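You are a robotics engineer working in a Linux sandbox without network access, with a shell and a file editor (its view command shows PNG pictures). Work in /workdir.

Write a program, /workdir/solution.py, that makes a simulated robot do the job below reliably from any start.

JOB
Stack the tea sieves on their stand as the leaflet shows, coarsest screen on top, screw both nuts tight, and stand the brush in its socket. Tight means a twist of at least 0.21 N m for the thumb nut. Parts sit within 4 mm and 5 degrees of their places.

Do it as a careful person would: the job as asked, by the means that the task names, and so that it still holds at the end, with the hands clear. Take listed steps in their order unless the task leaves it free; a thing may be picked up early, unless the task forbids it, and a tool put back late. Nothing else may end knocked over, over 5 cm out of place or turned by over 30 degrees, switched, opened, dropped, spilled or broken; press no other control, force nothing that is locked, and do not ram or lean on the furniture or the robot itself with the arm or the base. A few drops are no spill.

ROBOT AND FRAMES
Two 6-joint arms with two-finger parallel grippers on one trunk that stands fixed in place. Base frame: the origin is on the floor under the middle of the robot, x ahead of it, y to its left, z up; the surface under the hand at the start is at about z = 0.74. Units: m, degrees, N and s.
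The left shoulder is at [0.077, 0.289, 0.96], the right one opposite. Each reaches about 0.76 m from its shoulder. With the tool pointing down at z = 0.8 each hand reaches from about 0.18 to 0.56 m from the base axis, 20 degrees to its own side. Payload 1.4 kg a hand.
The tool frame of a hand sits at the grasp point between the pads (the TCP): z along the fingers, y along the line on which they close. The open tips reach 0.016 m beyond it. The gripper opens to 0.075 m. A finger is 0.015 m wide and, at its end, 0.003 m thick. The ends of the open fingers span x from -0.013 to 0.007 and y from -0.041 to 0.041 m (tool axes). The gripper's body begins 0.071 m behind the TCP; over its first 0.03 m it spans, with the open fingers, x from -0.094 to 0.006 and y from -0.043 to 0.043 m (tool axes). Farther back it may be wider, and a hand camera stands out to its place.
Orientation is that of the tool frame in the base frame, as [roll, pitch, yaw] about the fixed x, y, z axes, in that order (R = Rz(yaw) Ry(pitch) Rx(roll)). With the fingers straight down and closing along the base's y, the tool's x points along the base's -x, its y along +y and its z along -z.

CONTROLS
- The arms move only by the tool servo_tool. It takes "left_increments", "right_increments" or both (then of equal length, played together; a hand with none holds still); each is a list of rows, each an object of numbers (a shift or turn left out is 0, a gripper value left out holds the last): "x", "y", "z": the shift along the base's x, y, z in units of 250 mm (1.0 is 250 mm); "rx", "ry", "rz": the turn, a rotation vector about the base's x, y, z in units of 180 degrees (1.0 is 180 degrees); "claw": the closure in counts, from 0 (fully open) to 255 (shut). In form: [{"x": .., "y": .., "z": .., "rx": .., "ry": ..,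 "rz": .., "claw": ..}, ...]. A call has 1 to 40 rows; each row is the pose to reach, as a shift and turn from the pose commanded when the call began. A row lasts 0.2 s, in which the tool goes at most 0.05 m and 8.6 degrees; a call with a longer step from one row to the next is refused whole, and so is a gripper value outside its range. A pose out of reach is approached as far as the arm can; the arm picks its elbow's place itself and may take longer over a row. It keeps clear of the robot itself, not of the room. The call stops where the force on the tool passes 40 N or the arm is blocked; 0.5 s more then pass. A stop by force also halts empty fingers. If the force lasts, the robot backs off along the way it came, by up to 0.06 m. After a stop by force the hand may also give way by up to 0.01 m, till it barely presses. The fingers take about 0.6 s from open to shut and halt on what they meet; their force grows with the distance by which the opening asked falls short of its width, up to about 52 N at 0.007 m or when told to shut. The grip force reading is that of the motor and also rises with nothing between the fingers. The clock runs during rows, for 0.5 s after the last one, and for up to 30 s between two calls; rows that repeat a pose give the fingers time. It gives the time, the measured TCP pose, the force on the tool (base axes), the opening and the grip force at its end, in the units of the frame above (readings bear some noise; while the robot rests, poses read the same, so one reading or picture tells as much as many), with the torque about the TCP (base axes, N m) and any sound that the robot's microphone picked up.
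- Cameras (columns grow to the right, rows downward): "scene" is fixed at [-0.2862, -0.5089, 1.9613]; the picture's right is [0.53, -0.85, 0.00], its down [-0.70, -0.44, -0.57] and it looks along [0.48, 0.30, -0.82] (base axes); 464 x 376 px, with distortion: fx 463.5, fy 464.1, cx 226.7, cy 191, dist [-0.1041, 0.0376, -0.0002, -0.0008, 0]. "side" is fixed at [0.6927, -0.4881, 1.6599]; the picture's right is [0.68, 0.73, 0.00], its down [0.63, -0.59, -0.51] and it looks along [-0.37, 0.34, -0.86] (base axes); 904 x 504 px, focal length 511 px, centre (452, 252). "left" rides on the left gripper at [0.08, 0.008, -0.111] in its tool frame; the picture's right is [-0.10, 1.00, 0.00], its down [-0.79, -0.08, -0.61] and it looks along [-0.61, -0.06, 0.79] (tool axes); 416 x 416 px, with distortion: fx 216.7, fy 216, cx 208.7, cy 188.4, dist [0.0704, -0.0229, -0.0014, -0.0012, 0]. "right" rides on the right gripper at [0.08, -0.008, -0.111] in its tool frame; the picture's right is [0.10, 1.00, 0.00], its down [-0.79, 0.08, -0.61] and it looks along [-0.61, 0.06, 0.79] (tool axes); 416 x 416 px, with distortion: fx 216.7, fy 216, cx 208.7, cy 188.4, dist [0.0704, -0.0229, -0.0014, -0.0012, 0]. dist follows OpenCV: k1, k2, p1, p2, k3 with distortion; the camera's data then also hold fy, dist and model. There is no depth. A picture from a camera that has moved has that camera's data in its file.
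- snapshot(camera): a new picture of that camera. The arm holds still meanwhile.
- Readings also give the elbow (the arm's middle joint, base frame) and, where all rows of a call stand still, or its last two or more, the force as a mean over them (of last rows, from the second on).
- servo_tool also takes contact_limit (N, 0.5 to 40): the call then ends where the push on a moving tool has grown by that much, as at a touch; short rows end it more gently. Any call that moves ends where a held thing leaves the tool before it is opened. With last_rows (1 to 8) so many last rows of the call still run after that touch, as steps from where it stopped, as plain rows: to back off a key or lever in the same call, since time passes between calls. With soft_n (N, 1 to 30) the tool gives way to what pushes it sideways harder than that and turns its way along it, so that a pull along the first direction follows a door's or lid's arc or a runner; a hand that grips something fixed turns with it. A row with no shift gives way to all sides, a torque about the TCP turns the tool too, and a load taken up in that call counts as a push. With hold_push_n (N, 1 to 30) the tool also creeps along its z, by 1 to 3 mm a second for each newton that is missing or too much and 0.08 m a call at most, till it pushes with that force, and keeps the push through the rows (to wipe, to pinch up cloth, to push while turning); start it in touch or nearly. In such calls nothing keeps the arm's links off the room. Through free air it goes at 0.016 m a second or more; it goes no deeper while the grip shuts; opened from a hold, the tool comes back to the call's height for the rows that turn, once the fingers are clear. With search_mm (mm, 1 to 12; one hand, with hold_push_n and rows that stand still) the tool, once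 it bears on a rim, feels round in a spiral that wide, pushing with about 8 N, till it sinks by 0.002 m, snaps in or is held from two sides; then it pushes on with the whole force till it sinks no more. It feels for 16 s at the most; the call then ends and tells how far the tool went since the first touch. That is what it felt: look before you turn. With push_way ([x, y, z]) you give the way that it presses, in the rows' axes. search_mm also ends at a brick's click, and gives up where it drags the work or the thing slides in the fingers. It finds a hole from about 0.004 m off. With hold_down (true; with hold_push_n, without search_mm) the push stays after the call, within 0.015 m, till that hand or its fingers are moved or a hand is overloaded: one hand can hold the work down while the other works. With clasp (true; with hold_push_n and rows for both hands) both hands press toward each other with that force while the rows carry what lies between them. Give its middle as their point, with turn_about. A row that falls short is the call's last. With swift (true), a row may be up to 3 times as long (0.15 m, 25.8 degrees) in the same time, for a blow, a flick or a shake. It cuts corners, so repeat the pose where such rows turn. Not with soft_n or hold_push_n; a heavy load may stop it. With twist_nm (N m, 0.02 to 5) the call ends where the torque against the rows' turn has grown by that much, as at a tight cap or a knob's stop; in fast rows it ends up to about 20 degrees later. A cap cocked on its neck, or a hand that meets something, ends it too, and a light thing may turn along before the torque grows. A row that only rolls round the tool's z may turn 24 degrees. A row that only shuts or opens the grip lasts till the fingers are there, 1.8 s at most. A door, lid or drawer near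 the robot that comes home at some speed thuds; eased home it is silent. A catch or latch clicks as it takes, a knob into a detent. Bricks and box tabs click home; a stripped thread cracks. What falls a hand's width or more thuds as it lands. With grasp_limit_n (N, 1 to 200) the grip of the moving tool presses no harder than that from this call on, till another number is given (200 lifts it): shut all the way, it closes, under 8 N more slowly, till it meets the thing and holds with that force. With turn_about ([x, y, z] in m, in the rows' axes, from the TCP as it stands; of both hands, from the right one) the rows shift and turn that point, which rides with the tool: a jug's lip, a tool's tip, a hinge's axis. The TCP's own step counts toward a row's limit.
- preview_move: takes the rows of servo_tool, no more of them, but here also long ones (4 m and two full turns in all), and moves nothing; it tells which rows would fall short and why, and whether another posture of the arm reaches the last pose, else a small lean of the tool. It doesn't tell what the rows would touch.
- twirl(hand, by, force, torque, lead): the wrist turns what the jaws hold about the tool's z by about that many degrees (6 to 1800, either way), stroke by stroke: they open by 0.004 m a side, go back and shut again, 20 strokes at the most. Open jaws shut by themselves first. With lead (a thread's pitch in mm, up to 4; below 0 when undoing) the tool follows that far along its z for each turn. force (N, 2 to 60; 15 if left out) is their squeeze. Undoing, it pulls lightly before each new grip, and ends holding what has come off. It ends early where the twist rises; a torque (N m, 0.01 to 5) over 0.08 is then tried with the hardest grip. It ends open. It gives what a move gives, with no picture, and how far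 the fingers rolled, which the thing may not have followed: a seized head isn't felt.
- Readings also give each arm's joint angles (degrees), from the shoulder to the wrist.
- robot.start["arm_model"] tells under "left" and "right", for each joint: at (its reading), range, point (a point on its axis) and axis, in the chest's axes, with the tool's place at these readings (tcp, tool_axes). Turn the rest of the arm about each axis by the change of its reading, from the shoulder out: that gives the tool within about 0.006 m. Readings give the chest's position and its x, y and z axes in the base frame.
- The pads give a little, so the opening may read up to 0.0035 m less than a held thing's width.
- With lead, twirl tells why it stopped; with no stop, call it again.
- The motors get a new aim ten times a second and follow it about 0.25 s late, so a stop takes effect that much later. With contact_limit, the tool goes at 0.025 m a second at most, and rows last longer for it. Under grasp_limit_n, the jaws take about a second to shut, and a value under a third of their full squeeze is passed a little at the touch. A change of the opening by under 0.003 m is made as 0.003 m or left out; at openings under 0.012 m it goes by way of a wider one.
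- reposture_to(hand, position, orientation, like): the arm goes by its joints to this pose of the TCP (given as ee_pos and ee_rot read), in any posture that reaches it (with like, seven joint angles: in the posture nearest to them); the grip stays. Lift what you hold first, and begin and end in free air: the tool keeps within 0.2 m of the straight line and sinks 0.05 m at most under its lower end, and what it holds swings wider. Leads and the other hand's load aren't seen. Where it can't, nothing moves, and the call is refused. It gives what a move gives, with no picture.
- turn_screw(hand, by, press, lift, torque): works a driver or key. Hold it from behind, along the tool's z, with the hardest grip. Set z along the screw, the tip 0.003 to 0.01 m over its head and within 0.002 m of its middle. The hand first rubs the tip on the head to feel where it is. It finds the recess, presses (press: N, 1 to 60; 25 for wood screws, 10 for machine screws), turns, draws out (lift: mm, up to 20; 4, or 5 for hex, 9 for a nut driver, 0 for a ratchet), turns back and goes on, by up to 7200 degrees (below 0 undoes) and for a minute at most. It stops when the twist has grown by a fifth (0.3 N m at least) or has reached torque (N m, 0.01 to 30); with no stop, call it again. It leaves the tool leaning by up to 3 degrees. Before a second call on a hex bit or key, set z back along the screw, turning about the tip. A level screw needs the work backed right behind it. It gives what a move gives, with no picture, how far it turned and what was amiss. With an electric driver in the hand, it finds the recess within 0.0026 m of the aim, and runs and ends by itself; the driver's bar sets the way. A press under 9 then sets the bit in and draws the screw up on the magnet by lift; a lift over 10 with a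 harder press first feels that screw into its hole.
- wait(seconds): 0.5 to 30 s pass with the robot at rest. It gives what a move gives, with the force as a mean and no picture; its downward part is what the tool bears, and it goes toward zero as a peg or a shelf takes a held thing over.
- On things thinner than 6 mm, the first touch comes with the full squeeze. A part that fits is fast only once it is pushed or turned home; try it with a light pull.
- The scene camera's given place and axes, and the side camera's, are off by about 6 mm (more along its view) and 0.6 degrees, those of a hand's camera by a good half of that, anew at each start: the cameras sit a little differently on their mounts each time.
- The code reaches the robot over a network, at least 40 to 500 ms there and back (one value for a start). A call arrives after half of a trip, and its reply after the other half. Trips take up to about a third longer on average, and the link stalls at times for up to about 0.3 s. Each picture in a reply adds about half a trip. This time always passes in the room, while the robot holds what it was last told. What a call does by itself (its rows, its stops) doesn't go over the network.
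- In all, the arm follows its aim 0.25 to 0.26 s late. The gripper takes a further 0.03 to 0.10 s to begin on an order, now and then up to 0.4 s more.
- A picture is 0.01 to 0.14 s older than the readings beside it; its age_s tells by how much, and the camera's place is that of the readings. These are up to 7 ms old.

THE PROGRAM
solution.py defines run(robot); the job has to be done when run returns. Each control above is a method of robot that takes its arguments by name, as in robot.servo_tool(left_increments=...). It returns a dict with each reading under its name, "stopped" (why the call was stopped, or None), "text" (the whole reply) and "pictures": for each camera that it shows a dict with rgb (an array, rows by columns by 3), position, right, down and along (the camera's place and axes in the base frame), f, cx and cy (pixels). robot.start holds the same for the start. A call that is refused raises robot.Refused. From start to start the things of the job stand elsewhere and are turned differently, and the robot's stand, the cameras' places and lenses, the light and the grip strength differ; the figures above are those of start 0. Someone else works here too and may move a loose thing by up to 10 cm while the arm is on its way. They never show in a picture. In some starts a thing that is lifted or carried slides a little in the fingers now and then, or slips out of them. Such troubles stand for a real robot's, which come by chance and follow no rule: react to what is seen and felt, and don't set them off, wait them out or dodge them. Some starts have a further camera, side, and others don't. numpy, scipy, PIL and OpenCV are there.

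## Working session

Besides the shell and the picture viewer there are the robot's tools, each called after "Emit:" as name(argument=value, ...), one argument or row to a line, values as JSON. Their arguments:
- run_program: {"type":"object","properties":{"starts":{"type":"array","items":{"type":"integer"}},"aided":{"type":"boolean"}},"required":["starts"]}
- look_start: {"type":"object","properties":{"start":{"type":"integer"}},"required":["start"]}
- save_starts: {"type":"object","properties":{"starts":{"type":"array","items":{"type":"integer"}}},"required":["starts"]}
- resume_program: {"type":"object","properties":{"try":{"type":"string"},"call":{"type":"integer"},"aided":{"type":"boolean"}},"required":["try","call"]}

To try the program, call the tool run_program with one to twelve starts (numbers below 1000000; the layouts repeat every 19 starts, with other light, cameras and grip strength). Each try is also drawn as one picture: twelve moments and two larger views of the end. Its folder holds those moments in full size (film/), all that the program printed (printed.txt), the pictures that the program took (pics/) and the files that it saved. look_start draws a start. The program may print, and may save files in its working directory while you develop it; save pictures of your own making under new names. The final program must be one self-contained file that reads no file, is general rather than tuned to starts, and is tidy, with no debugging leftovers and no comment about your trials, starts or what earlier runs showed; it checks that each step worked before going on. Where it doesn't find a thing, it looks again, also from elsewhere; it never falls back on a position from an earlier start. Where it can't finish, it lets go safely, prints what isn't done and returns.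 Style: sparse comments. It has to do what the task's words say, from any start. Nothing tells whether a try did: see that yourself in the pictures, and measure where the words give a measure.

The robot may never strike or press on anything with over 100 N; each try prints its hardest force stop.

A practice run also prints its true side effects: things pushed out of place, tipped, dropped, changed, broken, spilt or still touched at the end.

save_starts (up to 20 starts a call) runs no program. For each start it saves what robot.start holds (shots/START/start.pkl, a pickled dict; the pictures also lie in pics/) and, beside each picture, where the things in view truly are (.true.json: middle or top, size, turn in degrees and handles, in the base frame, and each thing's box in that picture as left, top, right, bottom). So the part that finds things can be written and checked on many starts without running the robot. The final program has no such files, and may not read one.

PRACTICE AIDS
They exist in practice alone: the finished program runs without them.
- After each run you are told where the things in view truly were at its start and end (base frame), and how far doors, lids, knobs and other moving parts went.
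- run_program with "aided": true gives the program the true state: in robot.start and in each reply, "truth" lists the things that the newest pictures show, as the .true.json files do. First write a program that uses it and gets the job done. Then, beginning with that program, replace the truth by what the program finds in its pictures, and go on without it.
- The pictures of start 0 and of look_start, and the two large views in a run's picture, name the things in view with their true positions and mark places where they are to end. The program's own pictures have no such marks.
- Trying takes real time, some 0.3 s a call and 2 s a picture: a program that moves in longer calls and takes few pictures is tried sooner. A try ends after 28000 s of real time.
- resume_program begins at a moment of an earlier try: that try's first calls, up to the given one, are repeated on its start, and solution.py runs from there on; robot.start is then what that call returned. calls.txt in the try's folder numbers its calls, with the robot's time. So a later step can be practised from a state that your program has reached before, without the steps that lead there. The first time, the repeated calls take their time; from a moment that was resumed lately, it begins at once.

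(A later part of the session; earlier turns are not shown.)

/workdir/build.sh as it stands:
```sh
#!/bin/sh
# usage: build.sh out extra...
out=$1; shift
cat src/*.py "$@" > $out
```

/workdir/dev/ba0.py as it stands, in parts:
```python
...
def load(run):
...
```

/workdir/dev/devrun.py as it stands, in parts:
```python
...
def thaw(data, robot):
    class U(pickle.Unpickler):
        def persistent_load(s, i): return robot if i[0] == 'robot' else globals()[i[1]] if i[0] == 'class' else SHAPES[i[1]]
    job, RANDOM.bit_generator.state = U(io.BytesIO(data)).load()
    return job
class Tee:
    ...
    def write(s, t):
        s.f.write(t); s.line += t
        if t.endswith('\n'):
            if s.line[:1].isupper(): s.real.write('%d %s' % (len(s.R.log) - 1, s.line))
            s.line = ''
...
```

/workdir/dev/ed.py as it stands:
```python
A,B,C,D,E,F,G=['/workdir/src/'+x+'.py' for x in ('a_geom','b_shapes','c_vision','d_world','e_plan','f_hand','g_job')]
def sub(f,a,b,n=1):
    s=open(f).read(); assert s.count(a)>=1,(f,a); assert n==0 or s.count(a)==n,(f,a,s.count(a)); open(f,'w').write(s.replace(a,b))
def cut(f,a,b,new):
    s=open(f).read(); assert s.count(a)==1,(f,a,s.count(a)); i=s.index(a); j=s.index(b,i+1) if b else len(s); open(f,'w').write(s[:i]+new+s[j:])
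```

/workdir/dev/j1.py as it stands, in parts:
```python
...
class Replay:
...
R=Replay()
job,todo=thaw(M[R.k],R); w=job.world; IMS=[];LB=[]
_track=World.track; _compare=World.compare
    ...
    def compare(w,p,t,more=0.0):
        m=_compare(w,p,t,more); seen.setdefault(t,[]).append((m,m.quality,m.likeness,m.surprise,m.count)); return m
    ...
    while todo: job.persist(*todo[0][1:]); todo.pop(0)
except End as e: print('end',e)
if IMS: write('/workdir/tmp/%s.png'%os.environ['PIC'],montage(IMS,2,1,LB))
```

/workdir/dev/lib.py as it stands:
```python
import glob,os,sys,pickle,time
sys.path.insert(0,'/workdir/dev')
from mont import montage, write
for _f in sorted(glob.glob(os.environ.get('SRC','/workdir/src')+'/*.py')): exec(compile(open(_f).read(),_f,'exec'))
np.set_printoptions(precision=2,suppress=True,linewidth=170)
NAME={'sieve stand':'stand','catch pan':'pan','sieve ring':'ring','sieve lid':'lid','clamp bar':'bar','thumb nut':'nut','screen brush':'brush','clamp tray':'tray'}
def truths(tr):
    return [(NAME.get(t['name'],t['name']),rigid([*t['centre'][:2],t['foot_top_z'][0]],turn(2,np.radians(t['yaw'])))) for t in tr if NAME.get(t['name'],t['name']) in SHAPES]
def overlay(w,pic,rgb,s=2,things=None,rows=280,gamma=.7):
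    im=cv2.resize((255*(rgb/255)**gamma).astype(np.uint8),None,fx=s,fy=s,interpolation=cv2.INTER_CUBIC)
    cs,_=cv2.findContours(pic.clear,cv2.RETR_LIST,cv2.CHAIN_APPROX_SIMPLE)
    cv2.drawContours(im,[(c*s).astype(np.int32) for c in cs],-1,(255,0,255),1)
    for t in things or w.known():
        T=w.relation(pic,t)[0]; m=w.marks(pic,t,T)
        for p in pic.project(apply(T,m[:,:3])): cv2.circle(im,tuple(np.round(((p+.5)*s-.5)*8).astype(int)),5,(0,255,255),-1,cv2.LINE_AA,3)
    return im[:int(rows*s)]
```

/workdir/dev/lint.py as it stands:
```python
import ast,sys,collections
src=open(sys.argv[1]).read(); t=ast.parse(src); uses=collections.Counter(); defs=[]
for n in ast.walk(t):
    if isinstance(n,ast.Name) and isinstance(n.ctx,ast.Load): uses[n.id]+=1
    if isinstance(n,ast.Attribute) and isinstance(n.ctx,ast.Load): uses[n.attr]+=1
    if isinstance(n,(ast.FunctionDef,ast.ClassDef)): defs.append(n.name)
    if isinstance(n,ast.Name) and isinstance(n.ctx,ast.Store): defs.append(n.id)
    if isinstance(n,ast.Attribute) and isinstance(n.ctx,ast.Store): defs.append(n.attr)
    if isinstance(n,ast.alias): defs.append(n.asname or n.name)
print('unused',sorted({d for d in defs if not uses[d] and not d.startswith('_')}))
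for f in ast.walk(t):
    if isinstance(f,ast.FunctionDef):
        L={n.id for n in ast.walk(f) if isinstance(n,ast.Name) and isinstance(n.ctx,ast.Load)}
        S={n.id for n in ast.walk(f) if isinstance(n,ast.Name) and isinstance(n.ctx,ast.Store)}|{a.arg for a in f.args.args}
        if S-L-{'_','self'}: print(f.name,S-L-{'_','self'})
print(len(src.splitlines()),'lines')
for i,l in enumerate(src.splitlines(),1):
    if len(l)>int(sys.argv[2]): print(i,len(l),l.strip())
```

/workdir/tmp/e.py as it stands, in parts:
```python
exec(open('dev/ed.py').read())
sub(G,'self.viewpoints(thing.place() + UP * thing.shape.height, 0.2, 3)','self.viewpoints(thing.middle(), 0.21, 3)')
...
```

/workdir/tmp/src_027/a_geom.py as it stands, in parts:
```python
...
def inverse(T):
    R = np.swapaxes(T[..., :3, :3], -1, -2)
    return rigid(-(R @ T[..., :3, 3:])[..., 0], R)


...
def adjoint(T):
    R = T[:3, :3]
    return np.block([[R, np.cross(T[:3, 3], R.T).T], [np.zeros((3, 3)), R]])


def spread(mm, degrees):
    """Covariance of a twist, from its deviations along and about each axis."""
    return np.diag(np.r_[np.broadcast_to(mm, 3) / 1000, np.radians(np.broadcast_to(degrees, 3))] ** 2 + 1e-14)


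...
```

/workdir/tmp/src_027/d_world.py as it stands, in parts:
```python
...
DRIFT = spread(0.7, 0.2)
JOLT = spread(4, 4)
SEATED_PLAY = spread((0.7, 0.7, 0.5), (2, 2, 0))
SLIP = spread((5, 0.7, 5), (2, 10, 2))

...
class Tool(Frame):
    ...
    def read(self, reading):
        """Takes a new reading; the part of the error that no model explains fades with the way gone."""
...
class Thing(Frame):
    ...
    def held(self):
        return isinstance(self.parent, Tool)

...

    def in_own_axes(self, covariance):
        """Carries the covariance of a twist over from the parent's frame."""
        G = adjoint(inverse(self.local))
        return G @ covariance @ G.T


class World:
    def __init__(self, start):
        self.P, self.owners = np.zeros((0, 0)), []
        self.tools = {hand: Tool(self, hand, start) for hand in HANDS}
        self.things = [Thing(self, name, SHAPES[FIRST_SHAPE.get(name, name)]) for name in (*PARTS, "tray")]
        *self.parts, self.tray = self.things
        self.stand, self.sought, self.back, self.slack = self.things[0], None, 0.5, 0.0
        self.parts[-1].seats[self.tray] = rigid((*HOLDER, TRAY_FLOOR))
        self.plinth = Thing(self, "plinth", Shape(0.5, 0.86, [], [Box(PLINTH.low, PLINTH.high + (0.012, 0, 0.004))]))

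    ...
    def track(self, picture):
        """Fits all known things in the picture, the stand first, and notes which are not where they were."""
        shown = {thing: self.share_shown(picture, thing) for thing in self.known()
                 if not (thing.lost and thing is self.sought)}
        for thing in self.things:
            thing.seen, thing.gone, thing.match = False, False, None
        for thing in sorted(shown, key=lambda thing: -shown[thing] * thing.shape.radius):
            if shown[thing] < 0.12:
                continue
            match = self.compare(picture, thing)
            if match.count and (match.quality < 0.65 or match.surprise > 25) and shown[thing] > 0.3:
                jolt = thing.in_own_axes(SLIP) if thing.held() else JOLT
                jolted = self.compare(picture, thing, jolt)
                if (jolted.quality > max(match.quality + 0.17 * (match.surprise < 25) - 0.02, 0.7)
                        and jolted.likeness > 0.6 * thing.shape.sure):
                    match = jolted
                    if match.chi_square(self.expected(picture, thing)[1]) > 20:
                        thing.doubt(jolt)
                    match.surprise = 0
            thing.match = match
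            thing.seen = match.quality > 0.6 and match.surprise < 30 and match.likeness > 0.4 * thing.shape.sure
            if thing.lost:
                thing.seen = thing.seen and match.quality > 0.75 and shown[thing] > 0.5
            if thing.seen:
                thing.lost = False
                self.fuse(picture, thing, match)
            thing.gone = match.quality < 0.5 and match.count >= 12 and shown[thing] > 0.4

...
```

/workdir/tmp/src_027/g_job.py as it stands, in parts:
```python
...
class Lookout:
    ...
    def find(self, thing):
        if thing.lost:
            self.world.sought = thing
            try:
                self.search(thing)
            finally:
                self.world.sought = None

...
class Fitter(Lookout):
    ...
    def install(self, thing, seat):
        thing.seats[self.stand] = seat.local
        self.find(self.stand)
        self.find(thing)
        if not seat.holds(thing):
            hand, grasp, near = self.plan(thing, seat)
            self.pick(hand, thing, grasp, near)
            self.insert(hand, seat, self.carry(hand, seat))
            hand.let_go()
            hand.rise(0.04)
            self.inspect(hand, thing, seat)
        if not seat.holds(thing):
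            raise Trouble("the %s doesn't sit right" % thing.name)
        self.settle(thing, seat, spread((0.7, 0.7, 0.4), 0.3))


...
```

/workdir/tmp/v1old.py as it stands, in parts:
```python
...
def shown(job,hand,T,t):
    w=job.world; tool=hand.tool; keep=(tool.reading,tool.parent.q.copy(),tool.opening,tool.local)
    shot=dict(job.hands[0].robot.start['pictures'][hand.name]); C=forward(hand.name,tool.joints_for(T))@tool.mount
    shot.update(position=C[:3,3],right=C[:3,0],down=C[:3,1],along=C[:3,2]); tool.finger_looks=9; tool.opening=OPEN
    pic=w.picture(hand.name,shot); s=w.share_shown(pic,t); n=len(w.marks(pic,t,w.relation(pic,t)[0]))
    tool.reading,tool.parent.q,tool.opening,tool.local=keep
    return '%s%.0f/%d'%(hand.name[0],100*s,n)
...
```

```bash
cd /workdir && export OMP_NUM_THREADS=1 && python - <<'E'
exec(open('dev/ed.py').read())
sub(D,'''JOLT = spread(4, 4)
''','''JOLT = spread(4, 4)
SHOVE = spread((4, 4, 0), (0, 0, 2))
''')
sub(D,'''    def in_own_axes(self, covariance):
        """Carries the covariance of a twist over from the parent's frame."""
        G = adjoint(inverse(self.local))
        return G @ covariance @ G.T
''','''    def jolt(self):
        """How it may have been knocked; parts that no hand is at are taken to stay put, as a glimpse can mislead."""
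        if self.held():
            G = adjoint(inverse(self.local))
            return G @ SLIP @ G.T
        return JOLT if self in (self.world.stand, self.world.subject) else SHOVE * (self is self.world.tray)
''')
sub(D,'''        self.stand, self.sought, self.back, self.slack = self.things[0], None, 0.5, 0.0
''','''        self.stand, self.subject, self.sought, self.back, self.slack = self.things[0], None, None, 0.5, 0.0
''')
sub(D,'''            match = self.compare(picture, thing)
            if match.count and (match.quality < 0.65 or match.surprise > 25) and shown[thing] > 0.3:
                jolt = thing.in_own_axes(SLIP) if thing.held() else JOLT
                jolted''','''            match, jolt = self.compare(picture, thing), thing.jolt()
            if match.count and (match.quality < 0.65 or match.surprise > 25) and shown[thing] > 0.3 and jolt.any():
                jolted''')
sub(G,'''        thing.seats[self.stand] = seat.local
        self.find(self.stand)
''','''        self.world.subject, thing.seats[self.stand] = thing, seat.local
        self.find(self.stand)
''')
E
grep -n "in_own_axes" src/*.py dev/*.py; cat src/f_hand.py; grep -n "class Match" -A75 src/c_vision.py
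```

```text
src/f_hand.py:186:        thing.doubt(thing.in_own_axes(spread((2, 1.5, 1.5), (2.5, 3, 3))))
src/f_hand.py:210:            self.load.doubt(self.load.in_own_axes(SLIDE))


# ---------------------------------------------------------------- moving a hand

STIFFNESS = np.array([80, 80, 80, 12, 12, 12])
FRICTION = np.radians([0.12, 0.28, 0.1, 0.18, 0.2, 0.2])
WEIGHTS = {"pan": 1.8, "ring": 1.8, "lid": 1.5, "bar": 0.5, "nut": 0.6}
SLIDE = spread((1.0, 0.2, 1.0), (0.5, 1.5, 0.5))


class Trouble(Exception):
    """A step didn't work."""


class Missing(Trouble):
    """A part is nowhere to be seen."""


FAULTS = (Trouble, ArithmeticError, LookupError, ValueError, cv2.error)


def allowed(q):
    """Joint angles within their ranges, with the elbow kept from stretching out."""
    q = q + max(JOINT_LOW[2] + np.radians(8) - q[2], 0) * np.array([0, -0.5, 1, -0.5, 0, 0])
    return np.clip(q, JOINT_LOW + 0.005, JOINT_HIGH - 0.005)


class Hand:
    """One arm, moved by the true poses of its tool."""

    def __init__(self, robot, world, name):
        self.robot, self.world, self.name, self.tool = robot, world, name, world.tools[name]
        self.aim, self.astray, self.reply = self.tool.reading, False, robot.start
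        self.load = self.grasp = None

    def pose(self):
        return self.tool.pose()

    def miss(self, T):
        return T[:3, 3] - self.pose()[:3, 3]

    def room(self, opening=None):
        load = load_balls(self.load, self.load.local) if self.load else None
        return Room(self.world, self.name, self.tool.opening if opening is None else opening, load)

    def torque_about(self, point):
        """The upward part of the torque on the tool, about a point."""
        force, torque = self.reply[self.name + "_ft_force"], self.reply[self.name + "_wrist_torque"]
        return torque[2] + np.cross(self.pose()[:3, 3] - point, force)[2]

    def take_in(self, reply):
        self.reply, self.tool.opening = reply, reply[self.name + "_grip_width"]
        self.tool.read(read_pose(reply, self.name))

    def rows(self, aims):
        """Splits the way into short rows; shorter still with a nearly straight elbow, lest the arm swing."""
        bends = np.degrees(joints(self.name, np.array([self.aim, *aims]))[:, 2] - ELBOW_BEND)
        least = np.abs(np.diff(bends)) / np.maximum((bends[1:] + bends[:-1]) / 12, 4)
        return [T for A, B, n in zip([self.aim, *aims], aims, least) for T in between(A, B, 0.045, 8.5, n)]

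    def play(self, aims, opening=None, **options):
        """Runs through commanded poses; tells whether it got to the last one."""
        aims, arrived = self.rows(aims), True
        claw = {} if opening is None else {"claw": int(round(255 * (1 - min(opening, OPEN) / OPEN)))}
        while aims and arrived:
            part, aims = aims[:40], aims[40:]
            steps = [np.r_[(T - self.aim)[:3, 3] / 0.25, rotvec(T @ inverse(self.aim)) / np.pi] for T in part]
            rows = [dict(zip(("x", "y", "z", "rx", "ry", "rz"), step.tolist()), **claw) for step in steps]
            try:
                self.take_in(self.robot.servo_tool(**{self.name + "_increments": rows}, **options))
            except self.robot.Refused as refusal:
                raise Trouble("a move was refused (%s)" % refusal)
            arrived = not (self.reply["stopped"] or any("out of reach" in key for key in self.reply))
            self.aim = part[-1]
        if self.astray or not arrived:
            self.stay()
        if self.load and self.tool.opening < 0.4 * self.grasp.width:
            self.lose()
        return arrived

    def stay(self):
        """Commands the arm to where it is, as the commanded pose is unknown after a call that ended early."""
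        self.aim = forward(self.name, allowed(self.tool.parent.q + self.sag(self.tool.parent.q)))
        angles = Rotation.from_matrix(self.aim[:3, :3]).as_euler("xyz", degrees=True)
        try:
            self.take_in(self.robot.reposture_to(hand=self.name, position=self.aim[:3, 3].tolist(),
                                                 orientation=angles.tolist(),
                                                 like=self.reply[self.name + "_joint angles"]))
            self.astray = False
        except self.robot.Refused:
            self.astray = True

    def sag(self, q):
        if self.load is None:
            return 0.0
        z = (forward(self.name, q + 1e-4 * np.eye(7, 6)) @ self.load.local)[:, 2, 3]
        return WEIGHTS.get(self.load.name, 0.2) * (z[:6] - z[6]) / 1e-4 / STIFFNESS

    def command(self, T, keep=0.0):
        """The pose to command so as to get to T. On a short way a share of the joints' present lag is kept."""
        q = self.tool.joints_for(T)
        aim = q + self.sag(q)
        if keep:
            now, trail = joints(self.name, self.aim), np.linalg.norm((self.aim - self.tool.reading)[:3, 3])
            aim += keep * (now - self.tool.parent.q - self.sag(q)) * 0.01 / max(trail, 0.01)
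            aim += FRICTION * np.tanh((aim - now) / 0.004)
        return forward(self.name, allowed(aim))

    def glide(self, aim, step):
        way = between(self.aim, aim, step, 7)
        if not self.play([*way, way[-1]]):
            raise Trouble("the %s hand was stopped" % self.name)

    def nudge(self, shift, step=0.003):
        self.glide(forward(self.name, allowed(joints(self.name, shifted(self.aim, shift)))), step)

    def lower(self, T, within=0.001, tries=3):
        """Comes down to T and nudges the tool sideways, never back up, as the joints lag otherwise on that way."""
        for attempt in range(tries):
            miss = self.miss(T)
            aside = np.hypot(miss[0], miss[1])
            if aside < within and miss[2] > -0.002:
                return
            self.glide(self.command(raised(T, -max(miss[2], 0)), 0.9 if attempt and aside > 0.002 else 0.6), 0.007)

    def follow(self, route):
        """Goes straight from pose to pose, to end in free air."""
        aims, last = [], self.aim
        for via in route:
            way = between(last, self.command(via), 0.022 if self.load else 0.03, 7.5)
            aims, last = aims + [*way, way[-1], way[-1]], way[-1]
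        return self.play(aims[:-1])

    def rise(self, height):
        """Goes straight up, as far as there is reach and room."""
        room, way = self.room(), np.array([raised(self.pose(), dz) for dz in np.linspace(0, height, 9)])
        ease, gap = room.ease(way), room.gap(way)
        free = (ease > min(ease[0] - 0.5, 1.5)) & (gap > min(gap[0] - 0.002, 0.002))
        self.follow([way[max(np.cumprod(free).sum() - 1, 2)]])

    def route(self, T, opening=None):
        """A free way to T, if need be from higher up; the fingers take the opening as soon as they have room."""
        for last in (False, True):
            if opening is not None and abs(opening - self.tool.opening) > 0.003:
                widths = np.linspace(self.tool.opening, opening, 4)[1:]
                if min(self.room(width).gap(self.pose()[None])[0] for width in widths) > 0.008:
                    self.grip(opening)
            route = self.room().route(self.pose(), T)
            if route or last or opening is None or not self.cramped():
                return route
            self.rise(0.04)

    def cramped(self):
        return self.room().gap(self.pose()[None])[0] < 0.022

    def travel(self, T, opening=None, route=None):
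        route = route or self.route(T, opening)
        if route is None:
            raise Trouble("no free way for the %s hand" % self.name)
        stops = [self.pose(), *route]
        if not self.follow(route) or np.linalg.norm(self.miss(T)) > 0.018:
            self.retrace(stops)
            raise Trouble("the %s hand was held up on its way" % self.name)
        if opening is not None and abs(opening - self.tool.opening) > 0.003:
            self.grip(opening)

    def retrace(self, stops):
        """Goes back to the beginning of the leg on which the hand is."""
        def distance(A, B):
            off = untwist(inverse(self.pose()) @ between(A, B))
            return np.linalg.norm(off * (1, 1, 1, 0.1, 0.1, 0.1), axis=1).min()

        self.follow([min(zip(stops, stops[1:]), key=lambda leg: distance(*leg))[0]])

    def grip(self, opening, force=200):
        self.play([self.aim] * 2, opening, grasp_limit_n=force)

    def take(self, thing, grasp):
        self.grip(0, 35)
        if abs(self.tool.opening - grasp.width) > 0.0025 + 0.04 * grasp.width:
            self.grip(grasp.opening)
            thing.lost = True
            raise Trouble("the grip on the %s missed" % thing.name)
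        thing.shape, self.load, self.grasp = SHAPES[thing.name], thing, grasp
        thing.move_to(self.tool, spread(0, 0))
        thing.doubt(thing.in_own_axes(spread((2, 1.5, 1.5), (2.5, 3, 3))))

    def let_go(self):
        thing, self.load = self.load, None
        thing.move_to(None, spread((1.5, 1.5, 2), 2))
        self.grip(self.grasp.opening)

    def unload(self):
        """Lowers the load onto whatever is below it and lets go."""
        if self.load:
            way = np.array([raised(self.pose(), -dz) for dz in np.arange(0, 0.4, 0.003)])
            self.follow([way[np.argmax(self.room().gap(way) < self.world.slack)]])
            self.let_go()
            self.rise(0.04)

    def lose(self):
        thing, self.load = self.load, None
        middle = thing.middle()
        thing.tumble()
        thing.hang(None, rigid((*middle[:2], max(self.world.levels(middle[None])[0], TABLE + thing.shape.rest))), JOLT)
        raise Trouble("the %s slipped out of the fingers" % thing.name)

    def look(self):
        if self.load:
            self.load.doubt(self.load.in_own_axes(SLIDE))
        shot = self.robot.snapshot(camera=self.name)["pictures"][self.name]
        picture = self.world.picture(self.name, shot)
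        self.world.track(picture)
        return picture
160:class Match:
161-    """The fit of a part's edges to a picture, as evidence on the twist from its expected pose T."""
162-
163-    def __init__(self, picture, T, covariance, marks_at):
164-        self.quality, self.likeness, self.count, self.surprise = 0.0, 0.0, 0, np.inf
165-        self.expected, self.twist, marks = T, np.zeros(6), marks_at(T)
166-        if marks[:, 10].sum() < 10:
167-            return
168-        x = best_twist(picture, T, marks, covariance)
169-        if np.abs(x[:3]).max() > 0.001 or np.abs(x[3:]).max() > 0.02:
170-            marks = marks_at(T @ twist(x))
171-            if marks[:, 10].sum() < 10:
172-                return
173-        own = marks[:, 9:10] == np.unique(marks[:, 9])
174-        bias = np.hypot(0.25, 0.00015 * picture.focal[0] / np.linalg.norm(T[:3, 3]))
175-        for reach in (3, 2, 2, 1.5):
176-            uv, n = picture.edges_at(T @ twist(x), marks)
177-            offset, strength = picture.nearest_edges(uv, n, marks[:, 6:9], reach)
178-            A = picture.sensitivity(T @ twist(x), marks, n)
179-            wanted, miss = offset + A @ x, offset
180-            for _ in range(3):
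181-                w = np.clip(strength / 4, 0, 1) ** 2 / (1 + (miss / (0.35 * reach)) ** 2) ** 2 / 0.5 ** 2
182-                # Each edge may lie a little off as a whole, which caps what it can tell.
183-                shared = own * w[:, None]
184-                share = shared.T / (shared.sum(0) + bias ** -2)[:, None]
185-                weighted = A.T * w - (A.T @ shared) @ share
186-                self.information, self.pull = weighted @ A, weighted @ wanted
187-                x = covariance @ np.linalg.solve(np.eye(6) + self.information @ covariance, self.pull)
188-                miss = wanted - A @ x
189-                miss = miss - own @ (share @ miss)
190-        clear = marks[:, 10] > 0
191-        self.twist, self.count, self.edges = x, int(clear.sum()), marks[:, 9]
192-        self.hits = np.clip(strength / 2 - 0.3, 0, 1) * (np.abs(wanted - A @ x) < 0.7 + bias)
193-        # Faint edges count only where they show.
194-        self.quality = float(np.average(self.hits, weights=np.where(clear, 1, 0.3 * self.hits)))
195-        self.likeness = float(picture.likeness((T @ twist(x))[None], marks[clear], 1)[0])
196-        self.surprise = float(x @ np.linalg.solve(covariance, x))
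197-
198-    def chi_square(self, covariance):
199-        """How much worse the edges fit if the pose is held to the given covariance."""
200-        x = covariance @ np.linalg.solve(np.eye(6) + self.information @ covariance, self.pull)
201-        d = x - self.twist
202-        return float(x @ np.linalg.solve(covariance, x) + d @ self.information @ d)
```

```bash
cd /workdir && export OMP_NUM_THREADS=1 && python - <<'E'
exec(open('dev/ed.py').read())
sub(D,'''    def jolt(self):
        """How it may have been knocked; parts that no hand is at are taken to stay put, as a glimpse can mislead."""
        if self.held():
            G = adjoint(inverse(self.local))
            return G @ SLIP @ G.T
''','''    def in_own_axes(self, covariance):
        """Carries the covariance of a twist over from the parent's frame."""
        G = adjoint(inverse(self.local))
        return G @ covariance @ G.T

    def jolt(self):
        """How it may have been knocked; parts that no hand is at are taken to stay put, as a glimpse can mislead."""
        if self.held():
            return self.in_own_axes(SLIP)
''')
s=open('dev/j1.py').read()
s=s.replace("job,todo=thaw(M[R.k],R); w=job.world;","job,todo=thaw(M[R.k],R); w=job.world; w.subject=None;")
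s=s.replace("except End as e: print('end',e)","except End as e: print('end',e,'of',len(LOG))")
open('dev/j1.py','w').write(s)
E
cat > tmp/jall.sh <<'E'
r=$1
m=$(python - <<P
import pickle; print(min(pickle.load(open('runs/$r/log.pkl','rb'))[1]))
P
)
python dev/j1.py $r $m 9999 > tmp/k_$r.txt 2>&1
E
ls -d runs/027_start*/ | xargs -n1 basename | timeout 570 xargs -P2 -n1 bash tmp/jall.sh; tail -n 8 tmp/k_0*.txt | cut -c1-170; ./build.sh tmp/final_028.py; python dev/lint.py tmp/final_028.py 120
```

```text
==> tmp/k_027_start106.txt <==
Trying again, as the right hand was held up on its way
end (198, 'servo_tool') of 563

==> tmp/k_027_start111.txt <==
end (153, 'servo_tool') of 500

==> tmp/k_027_start117.txt <==
Trying again, as the grip on the ring missed
end (152, 'servo_tool') of 488

==> tmp/k_027_start136.txt <==
unused ['run']
marks {'eye'}
marks {'eye'}
2019 lines
```

```bash
cd /workdir && cat src/a_geom.py && sed -n 1,250p src/b_shapes.py
```

```text
"""Stacks the tea sieves on their stand, clamps them and stands the brush in its socket."""
import copy
import functools
import itertools
import re

import cv2
import numpy as np
from scipy.sparse.csgraph import dijkstra
from scipy.spatial.transform import Rotation

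HANDS = ("left", "right")
SIDE = {"left": 1, "right": -1}
TABLE = 0.74
UP = np.array([0.0, 0.0, 1.0])


# ---------------------------------------------------------------- geometry

def turn(axis, angle):
    """Rotation matrices about a coordinate axis; the angle (radians) may be an array."""
    c, s = np.cos(angle), np.sin(angle)
    i, j = (axis + 1) % 3, (axis + 2) % 3
    R = np.zeros(np.shape(angle) + (3, 3))
    R[..., axis, axis] = 1
    R[..., i, i], R[..., i, j], R[..., j, i], R[..., j, j] = c, -s, s, c
    return R


def rigid(p=(0, 0, 0), R=np.eye(3)):
    p = np.asarray(p, float)
    T = np.zeros(np.broadcast_shapes(p.shape[:-1], R.shape[:-2]) + (4, 4))
    T[..., :3, :3], T[..., :3, 3], T[..., 3, 3] = R, p, 1
    return T


def inverse(T):
    R = np.swapaxes(T[..., :3, :3], -1, -2)
    return rigid(-(R @ T[..., :3, 3:])[..., 0], R)


def apply(T, points):
    return np.asarray(points) @ T[:3, :3].T + T[:3, 3]


def twist(v):
    v = np.array(v, float)
    return rigid(v[..., :3], Rotation.from_rotvec(v[..., 3:]).as_matrix())


def untwist(T):
    return np.concatenate([T[..., :3, 3], rotvec(T)], -1)


def adjoint(T):
    R = T[:3, :3]
    return np.block([[R, np.cross(T[:3, 3], R.T).T], [np.zeros((3, 3)), R]])


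def spread(mm, degrees):
    """Covariance of a twist, from its deviations along and about each axis."""
    return np.diag(np.r_[np.broadcast_to(mm, 3) / 1000, np.radians(np.broadcast_to(degrees, 3))] ** 2 + 1e-14)


def rotvec(R):
    return Rotation.from_matrix(R[..., :3, :3]).as_rotvec()


def shifted(T, d):
    return rigid(d) @ T


def raised(T, dz):
    return shifted(T, UP * dz)


def turned_about(T, point, R):
    return rigid(point, R) @ shifted(T, -np.asarray(point))


def yaw_of(T):
    return np.arctan2(T[1, 0], T[0, 0])


def tilt_of(T):
    return np.degrees(np.arccos(np.clip(T[2, 2], -1, 1)))


def wrap(angle):
    return (angle + np.pi) % (2 * np.pi) - np.pi


def unit(v):
    return v / (np.linalg.norm(v, axis=-1, keepdims=True) + 1e-12)


def pointing(azimuth, tilt, lean=0.0):
    """Tool axes: fingers down, tipped ahead by tilt and sideways by lean, facing azimuth (degrees)."""
    return turn(2, np.radians(azimuth)) @ turn(0, np.radians(lean)) @ turn(1, np.pi - np.radians(tilt))


def between(A, B, step=0.01, angle=4.0, least=1):
    """Poses on the straight way from A to B, without A."""
    d, r = B[:3, 3] - A[:3, 3], rotvec(B @ inverse(A))
    n = int(np.ceil(max(1, least, np.linalg.norm(d) / step, np.degrees(np.linalg.norm(r)) / angle)))
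    u = np.arange(1, n + 1)[:, None] / n
    return rigid(A[:3, 3] + u * d, Rotation.from_rotvec(u * r).as_matrix() @ A[:3, :3])


# ---------------------------------------------------------------- arm kinematics

SHOULDER, UPPER_ARM, FOREARM, ELBOW_BEND, WRIST = 0.02, 0.264, 0.2523, np.radians(13.76), 0.074
WRIST_TO_TCP = np.array([0.044, 0.0, 0.166])
JOINT_LOW = np.radians([-140, -88, 13.76, -88, -88, -118])
JOINT_HIGH = np.radians([140, 118, 175, 88, 88, 118])


def arm_base(hand):
    return np.array([0.06, 0.3 * SIDE[hand], 0.96])


def forward(hand, q):
    """Tool poses for joint angles q (..., 6), signed alike for both arms."""
    a2, a3, a4 = q[..., 1], q[..., 1] + q[..., 2] - ELBOW_BEND, q[..., 1] + q[..., 2] + q[..., 3]
    r = SHOULDER + UPPER_ARM * np.sin(a2) + FOREARM * np.sin(a3) + WRIST * np.sin(a4)
    z = UPPER_ARM * np.cos(a2) + FOREARM * np.cos(a3) + WRIST * np.cos(a4)
    R = turn(2, q[..., 0]) @ turn(1, a4) @ turn(0, q[..., 4]) @ turn(2, q[..., 5])
    wrist = np.stack([r * np.cos(q[..., 0]), r * np.sin(q[..., 0]), z], -1)
    return rigid(arm_base(hand) + wrist + R @ WRIST_TO_TCP, R)


def joints(hand, T):
    """Joint angles for tool poses; the elbow comes out beyond straight where a pose is too far."""
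    w = T[..., :3, 3] - T[..., :3, :3] @ WRIST_TO_TCP - arm_base(hand)
    q1 = np.arctan2(w[..., 1], w[..., 0])
    R = turn(2, -q1) @ T[..., :3, :3]
    a4 = np.arctan2(R[..., 0, 2], R[..., 2, 2]) % (2 * np.pi)
    q5 = -np.arcsin(np.clip(R[..., 1, 2], -1, 1))
    q6 = np.arctan2(R[..., 1, 0], R[..., 1, 1])
    r = np.hypot(w[..., 0], w[..., 1]) - SHOULDER - WRIST * np.sin(a4)
    z = w[..., 2] - WRIST * np.cos(a4)
    c = (r * r + z * z - UPPER_ARM ** 2 - FOREARM ** 2) / (2 * UPPER_ARM * FOREARM)
    bend = np.arccos(np.clip(c, -1, 1)) - np.maximum(c - 1, 0)
    q2 = np.arctan2(r, z) - np.arctan2(FOREARM * np.sin(bend), UPPER_ARM + FOREARM * np.cos(bend))
    q3 = bend + ELBOW_BEND
    return np.stack([q1, q2, q3, a4 - q2 - q3, q5, q6], -1)


def read_pose(reply, hand):
    R = Rotation.from_euler("xyz", reply[hand + "_ee_rot"], degrees=True).as_matrix()
    return rigid(reply[hand + "_ee_pos"], R)


# ---------------------------------------------------------------- shapes
# A part's origin is the middle of its underside. An edge's colour is its Lab step from outside to inside.

LIGHT, DARK, ANY = (1, 0, 0), (-1, 0, 0), (0, 0, 0)
GREEN, WOOD, BRASS = (0, -1, -0.5), (0, -0.5, 1), (0, -0.3, 1)
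NEAR, FAR = 1, -1
STUDS = np.array([[0.08, 0.0], [-0.08, 0.0]])
SOCKET, HOLDER = np.array([0.078, -0.0465]), np.array([0.085, -0.031])
TRAY_FLOOR = 0.004


class Circle:
    def __init__(self, z, r, colour, facing=0, at=(0, 0)):
        self.centre, self.r, self.colour, self.facing = np.array([*at, z]), r, colour, facing

    def marks(self, eye, spacing):
        """Points on the edge, with the ways along it and out of it."""
        a = np.linspace(0, 2 * np.pi, max(12, int(2 * np.pi * self.r / spacing)), endpoint=False)
        out = np.stack([np.cos(a), np.sin(a), 0 * a], -1)
        return self.centre + self.r * out, np.cross(UP, out), out


class Flanks:
    facing = 0

    def __init__(self, low, high, r, colour, at=(0, 0)):
        self.low, self.high, self.r, self.colour, self.at = low, high, r, colour, np.array([*at, 0])

    def marks(self, eye, spacing):
        d = eye - self.at
        away = np.hypot(d[0], d[1])
        n = max(3, int((self.high - self.low) / spacing * away / np.hypot(away, d[2] - self.high)))
        a = np.arctan2(d[1], d[0]) + np.repeat([1, -1], n) * np.arccos(min(self.r / away, 1))
        out = np.stack([np.cos(a), np.sin(a), 0 * a], -1)
        z = np.tile(self.low + (np.arange(n) + 0.5) / n * (self.high - self.low), 2)
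        return self.at + self.r * out + z[:, None] * UP, np.tile(UP, (2 * n, 1)), out


class Seam:
    """The near half of a change of colour round a shaft, with the outside below."""
    facing = 0

    def __init__(self, z, r, colour):
        self.z, self.r, self.colour = z, r, colour

    def marks(self, eye, spacing):
        a = np.arctan2(eye[1], eye[0]) + np.linspace(-0.9, 0.9, max(3, int(2 * self.r / spacing)))
        way = np.stack([np.cos(a), np.sin(a), 0 * a], -1)
        return self.r * way + self.z * UP, np.cross(UP, way), np.tile(-UP, (len(a), 1))


class Line:
    def __init__(self, a, b, out, colour, facing=0):
        self.a, self.b, self.out, self.colour, self.facing = np.array(a), np.array(b), out, colour, facing

    def marks(self, eye, spacing):
        n = max(2, int(np.linalg.norm(self.b - self.a) / spacing))
        u = (np.arange(n)[:, None] + 0.5) / n
        return self.a + u * (self.b - self.a), np.tile(unit(self.b - self.a), (n, 1)), np.tile(self.out, (n, 1))


def rectangle(a, b, z, colour, facing=0, corner=0.003):
    return [edge for s in (1, -1) for edge in (
        Line((s * a, corner - b, z), (s * a, b - corner, z), (s, 0, 0), colour, facing),
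        Line((corner - a, s * b, z), (a - corner, s * b, z), (0, s, 0), colour, facing))]


class Tube:
    def __init__(self, low, high, outer, inner=-1.0, at=(0, 0)):
        self.low, self.high, self.outer, self.inner, self.at = low, high, outer, inner, np.array(at)

    def distance(self, p):
        r = np.hypot(p[..., 0] - self.at[0], p[..., 1] - self.at[1])
        return beyond(np.maximum(r - self.outer, self.inner - r),
                      np.maximum(p[..., 2] - self.high, self.low - p[..., 2]))

    def balls(self):
        if self.outer < 0.012:
            return np.array([(*self.at, z, self.outer) for z in np.arange(self.low + self.outer, self.high, 0.008)])
        return np.array([(self.outer * np.cos(a), self.outer * np.sin(a), z, 0) for z in (self.low, self.high)
                         for a in np.arange(0, 2 * np.pi, 0.012 / self.outer)])

    def blocks(self, p, way, start, end, pad):
        t = (np.array([[self.low - pad], [self.high + pad]]) - p[:, 2]) / way[:, 2]
        a, b = np.maximum(t.min(0), start), np.minimum(t.max(0), end)
        q, e = p[:, :2] - self.at, way[:, :2]
        nearest = np.clip(-(q * e).sum(1) / (e * e).sum(1), a, b)
        r = np.linalg.norm(q + e * np.stack([nearest, a, b])[..., None], axis=-1)
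        return (b > a) & (r[0] < self.outer + pad) & (r[1:].max(0) > self.inner - pad)


class Box:
    def __init__(self, low, high):
        self.low, self.high = np.array(low), np.array(high)

    def distance(self, p):
        d = np.maximum(p - self.high, self.low - p)
        return beyond(beyond(d[..., 0], d[..., 1]), d[..., 2])

    def balls(self):
        r = (self.high[2] - self.low[2]) / 2
        x, y = (np.linspace(self.low[k] + r, self.high[k] - r, n) for k, n in ((0, 19), (1, 3)))
        return np.array([(a, b, self.low[2] + r, r) for a in x for b in y])

    def blocks(self, p, way, start, end, pad):
        t = np.stack([self.low - pad - p, self.high + pad - p]) / way
        return np.minimum(t.max(0).min(1), end) > np.maximum(t.min(0).max(1), start)


def beyond(a, b):
    return np.hypot(np.maximum(a, 0), np.maximum(b, 0)) + np.minimum(np.maximum(a, b), 0)


class Shape:
    """Edges and solids of a part. rest is its height over the table at first, sure a convincing likeness, telling
    the numbers of the edges that tell which way round it stands, and tumbles the tilts at which it may land."""

    def __init__(self, radius, height, edges, solids, faint=(), rest=TRAY_FLOOR, sure=0.42, round_=True,
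                 telling=range(99), tumbles=(0, 8, 16, 25, 34, 43), tint=None):
        self.radius, self.height, self.solids, self.tint = radius, height, solids, tint
        self.edges, self.clear_edges = [*edges, *faint], len(edges)
        self.rest, self.sure, self.round, self.telling, self.tumbles = rest, sure, round_, telling, tumbles

    def lying(self, ways):
        """Poses for rows of x, y, the level under the part, its bearing and its tilt (for the bar, a roll)."""
        R, middle = turn(2, ways[:, 3]) @ turn(int(self.round), ways[:, 4]), UP * self.height / 2
        lift = 100 - np.min([solid.distance(middle - 100 * R[:, 2]) for solid in self.solids], 0)
        return rigid(ways[:, :3] + lift[:, None] * UP - R @ middle, R)

    def outline(self, eye, spacing):
        """Marks seen from eye: place, way along (the inside to its left), colour, edge number, whether it must show."""
        parts = []
        for k, edge in enumerate(self.edges):
            p, along, out = edge.marks(eye, spacing)
            to_eye = unit(eye - p)
            keep = ((out * to_eye).sum(1) - 0.05) * edge.facing * to_eye[:, 2] >= 0
            along = along * np.where((np.cross(out, along) * to_eye).sum(1) < 0, -1, 1)[:, None]
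            colour = unit(np.array(edge.colour, float))
            parts.append(np.c_[p, along, np.tile([*colour, k, k < self.clear_edges], (len(p), 1))][keep])
        return np.concatenate(parts)

    def hides(self, eye, p, pad):
        length = np.linalg.norm(eye - p, axis=1)
        way = (eye - p) / length[:, None] + 1e-9
        start = 0.003 if pad <= 0 else 0.002 + pad
        return np.any([np.zeros(len(p), bool)] + [s.blocks(p, way, start, length, pad) for s in self.solids], 0)


def rim(z):
    return [Circle(z - 0.0008, 0.051, LIGHT, NEAR), Circle(z - 0.0002, 0.0506, LIGHT, FAR),
            Circle(z - 0.0002, 0.0474, ANY, NEAR), Circle(z - 0.0008, 0.047, DARK, FAR)]


def screen(colour):
    return Shape(0.0452, 0.024,
                 [Circle(0.0055, 0.0452, colour, FAR), Circle(0.003, 0.0452, colour, NEAR),
                  Circle(0.0055, 0.0385, -np.array(colour), NEAR), Circle(0.024, 0.0063, colour, FAR),
                  Flanks(0.008, 0.023, 0.0063, colour)],
                 [Tube(0, 0.005, 0.0452), Tube(0, 0.024, 0.0063)])


def bar(colour, rest):
    return Shape(0.098, 0.01,
                 rectangle(0.096, 0.019, 0.01, colour, FAR) + rectangle(0.096, 0.019, 0.0, colour, NEAR)
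                 + [Circle(0.01, 0.0122, (-1, 0, -0.5))] + [Circle(0.01, 0.0046, DARK, 0, at) for at in STUDS],
                 [Box((-0.096, -0.019, 0), (0.096, 0.019, 0.01))], rest=rest, sure=0.33, round_=False)


def brush(r, colour, head, **more):
    return Shape(0.01, 0.101,
                 [Flanks(0.002, 0.03, r, colour), Flanks(0.03, 0.063, r, colour),
                  Circle(0.0005, r - 0.0003, colour, NEAR), *head],
                 [Tube(0, 0.077, 0.0068), Tube(0.077, 0.101, 0.0085)],
                 sure=0.33, tumbles=(0, 0, 30, 60, 82, 87, 90, 90, 90, 93, 98), **more)


def tray(a, b, pink=(0, 1, -0.6)):
    rims = [Box(*np.sort([(s * x, s * y, 0), (s * a, s * b, 0.0115)], 0))
            for s in (1, -1) for x, y in ((a - 0.004, -b), (-a, b - 0.004))]
    blocks = [Box((x - 0.004, 0.002, 0), (x + 0.004, 0.048, 0.016)) for x in (-0.05, 0.05)]
    return Shape(np.hypot(a, b), 0.024,
                 rectangle(a, b, 0.012, pink, FAR, 0.014) + rectangle(a, b, 0.007, pink, NEAR, 0.014)
                 + [Flanks(0.006, 0.023, 0.012, WOOD, HOLDER), Circle(0.024, 0.012, WOOD, FAR, HOLDER),
                    Circle(0.004, 0.012, WOOD, NEAR, HOLDER)],
                 [Box((-a, -b, 0), (a, b, TRAY_FLOOR)), Tube(0, 0.024, 0.012, 0.0075, HOLDER), *rims, *blocks],
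                 rest=0.0, sure=0.3, round_=False, telling=range(8, 11), tumbles=())


SHAPES = {
    "tray": tray(0.1125, 0.0575),
    "stand": Shape(
        0.119, 0.17,
        rectangle(0.1, 0.065, 0.0093, GREEN, FAR) + rectangle(0.0995, 0.0645, 0.004, GREEN, NEAR)
        + [Circle(0.0143, 0.0527, DARK, FAR), Flanks(0.012, 0.032, 0.0118, (0, 1, 1), SOCKET),
           Circle(0.0343, 0.0118, (0.5, 1, 1), FAR, SOCKET), Circle(0.0343, 0.0075, DARK, 0, SOCKET)]
        + [edge for at in STUDS for edge in (
            Circle(0.015, 0.0074, (1, 1, 0), 0, at), Flanks(0.02, 0.075, 0.0039, ANY, at),
            Flanks(0.075, 0.138, 0.0039, ANY, at), Circle(0.147, 0.0068, ANY, FAR, at),
            Flanks(0.152, 0.168, 0.0038, ANY, at), Circle(0.17, 0.003, ANY, FAR, at))],
        [Box((-0.1, -0.065, 0), (0.1, 0.065, 0.009)), Tube(0, 0.0343, 0.0118, 0.0075, SOCKET)]
        + [solid for at in STUDS for solid in (Tube(0, 0.17, 0.0039, at=at), Tube(0.143, 0.147, 0.0068, at=at))],
        [Circle(0.0143, 0.0565, LIGHT, NEAR), Circle(0.01, 0.0565, DARK, NEAR), Circle(0.0143, 0.0527, DARK, NEAR)],
        rest=0.0, sure=0.28, round_=False, telling=range(9, 12), tumbles=()),
    "pan": Shape(0.051, 0.03, rim(0.03), [Tube(0, 0.0295, 0.051, 0.047), Tube(0, 0.002, 0.051)],
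                 [Flanks(0.003, 0.027, 0.051, ANY)], sure=0.38),
    "ring": Shape(0.051, 0.042, rim(0.042) + [Circle(0.011, 0.0377, (-1, 0, -1))],
                  [Tube(0.008, 0.0415, 0.051, 0.047), Tube(0, 0.011, 0.046, 0.038)],
                  [Flanks(0.01, 0.039, 0.051, ANY)]),
    "fine screen": screen((0, 0.4, -1)),
    "medium screen": screen((0.3, 0, 1)),
    "coarse screen": screen((0, 1, 0.6)),
    "lid": Shape(0.051, 0.034,
                 [Circle(0.011, 0.051, ANY), Flanks(0.014, 0.032, 0.0076, DARK),
                  Circle(0.0335, 0.0076, DARK, FAR), Circle(0.012, 0.0076, DARK, NEAR)],
                 [Tube(0.008, 0.011, 0.051), Tube(0, 0.011, 0.046), Tube(0.01, 0.0335, 0.0076)], sure=0.5),
    "bar": bar(ANY, 0.0),
    "bar on blocks": bar(WOOD, 0.016),
    "nut": Shape(0.0145, 0.016,
                 [Circle(0.016, 0.0145, BRASS, FAR), Circle(0.006, 0.0145, BRASS, NEAR),
                  Flanks(0.007, 0.015, 0.0145, BRASS),
                  Circle(0.016, 0.004, DARK), Circle(0.0, 0.004, DARK), Circle(0.0, 0.009, LIGHT, FAR)],
                 [Tube(0.006, 0.016, 0.0145), Tube(0, 0.006, 0.009)],
                 [Circle(0.016, 0.0143, ANY, NEAR), Circle(0.0, 0.009, ANY, NEAR)],
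                 tumbles=(0, 25, 47, 90, 90, 155, 180)),
    "brush": brush(0.0069, ANY, [Flanks(0.066, 0.076, 0.0072, ANY), Seam(0.065, 0.0071, (0.2, -0.4, -1)),
                                 Seam(0.077, 0.0071, (-1, 0, 1))]),
    "fallen brush": brush(0.0065, LIGHT, [Seam(0.0645, 0.0069, (-0.4, -1, -0.4)), Seam(0.0785, 0.0072, (0.6, 1, 0.6))],
                          telling=(3, 4), tint=(0.25, 0.43)),
}

PLINTH = Box((-0.07, -0.44, 0.8), (0.165, 0.44, 0.86))
ARM_FEET = [Tube(0.86, 1.0, 0.068, at=arm_base(hand)[:2]) for hand in HANDS]

# A finger in the tool's frame: z, x of its back, thickness.
FINGER = np.array([[0.016, -0.003, 0.003], [0.004, -0.016, 0.005], [-0.016, -0.036, 0.008],
                   [-0.036, -0.058, 0.016], [-0.046, -0.092, 0.021], [-0.07, -0.092, 0.023]])
FINGER_FRONT, OPEN = 0.006, 0.075


def open_fingers():
    z, x = [0.0135, 0.008, 0.0, -0.01, -0.02, -0.03], [-0.0065, -0.0112, -0.0183, -0.0248, -0.0311, -0.0375]
    back = np.c_[x, np.full(6, OPEN / 2), z]
    z, y = [0.0135, 0.006, -0.004, -0.016, -0.028, -0.04], [0.0009, 0.0027, 0.0044, 0.0067, 0.0118, 0.0168]
    front = np.c_[np.full(6, FINGER_FRONT), OPEN / 2 + np.array(y), z]
    tip = np.array([[0.0027, OPEN / 2 + 0.0005, 0.016], [0.0027, OPEN / 2 + 0.002, 0.016]])
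    return Shape(0.06, 0, [Line(a * (1, s, 1), b * (1, s, 1), np.multiply(out, (1, s, 1)), DARK)
                           for line, out in ((back, (-1, -1, 0)), (front, (0, 1, 0)), (tip, (0, 0, 1)))
                           for a, b in zip(line, line[1:]) for s in (1, -1)], [], round_=False)
```

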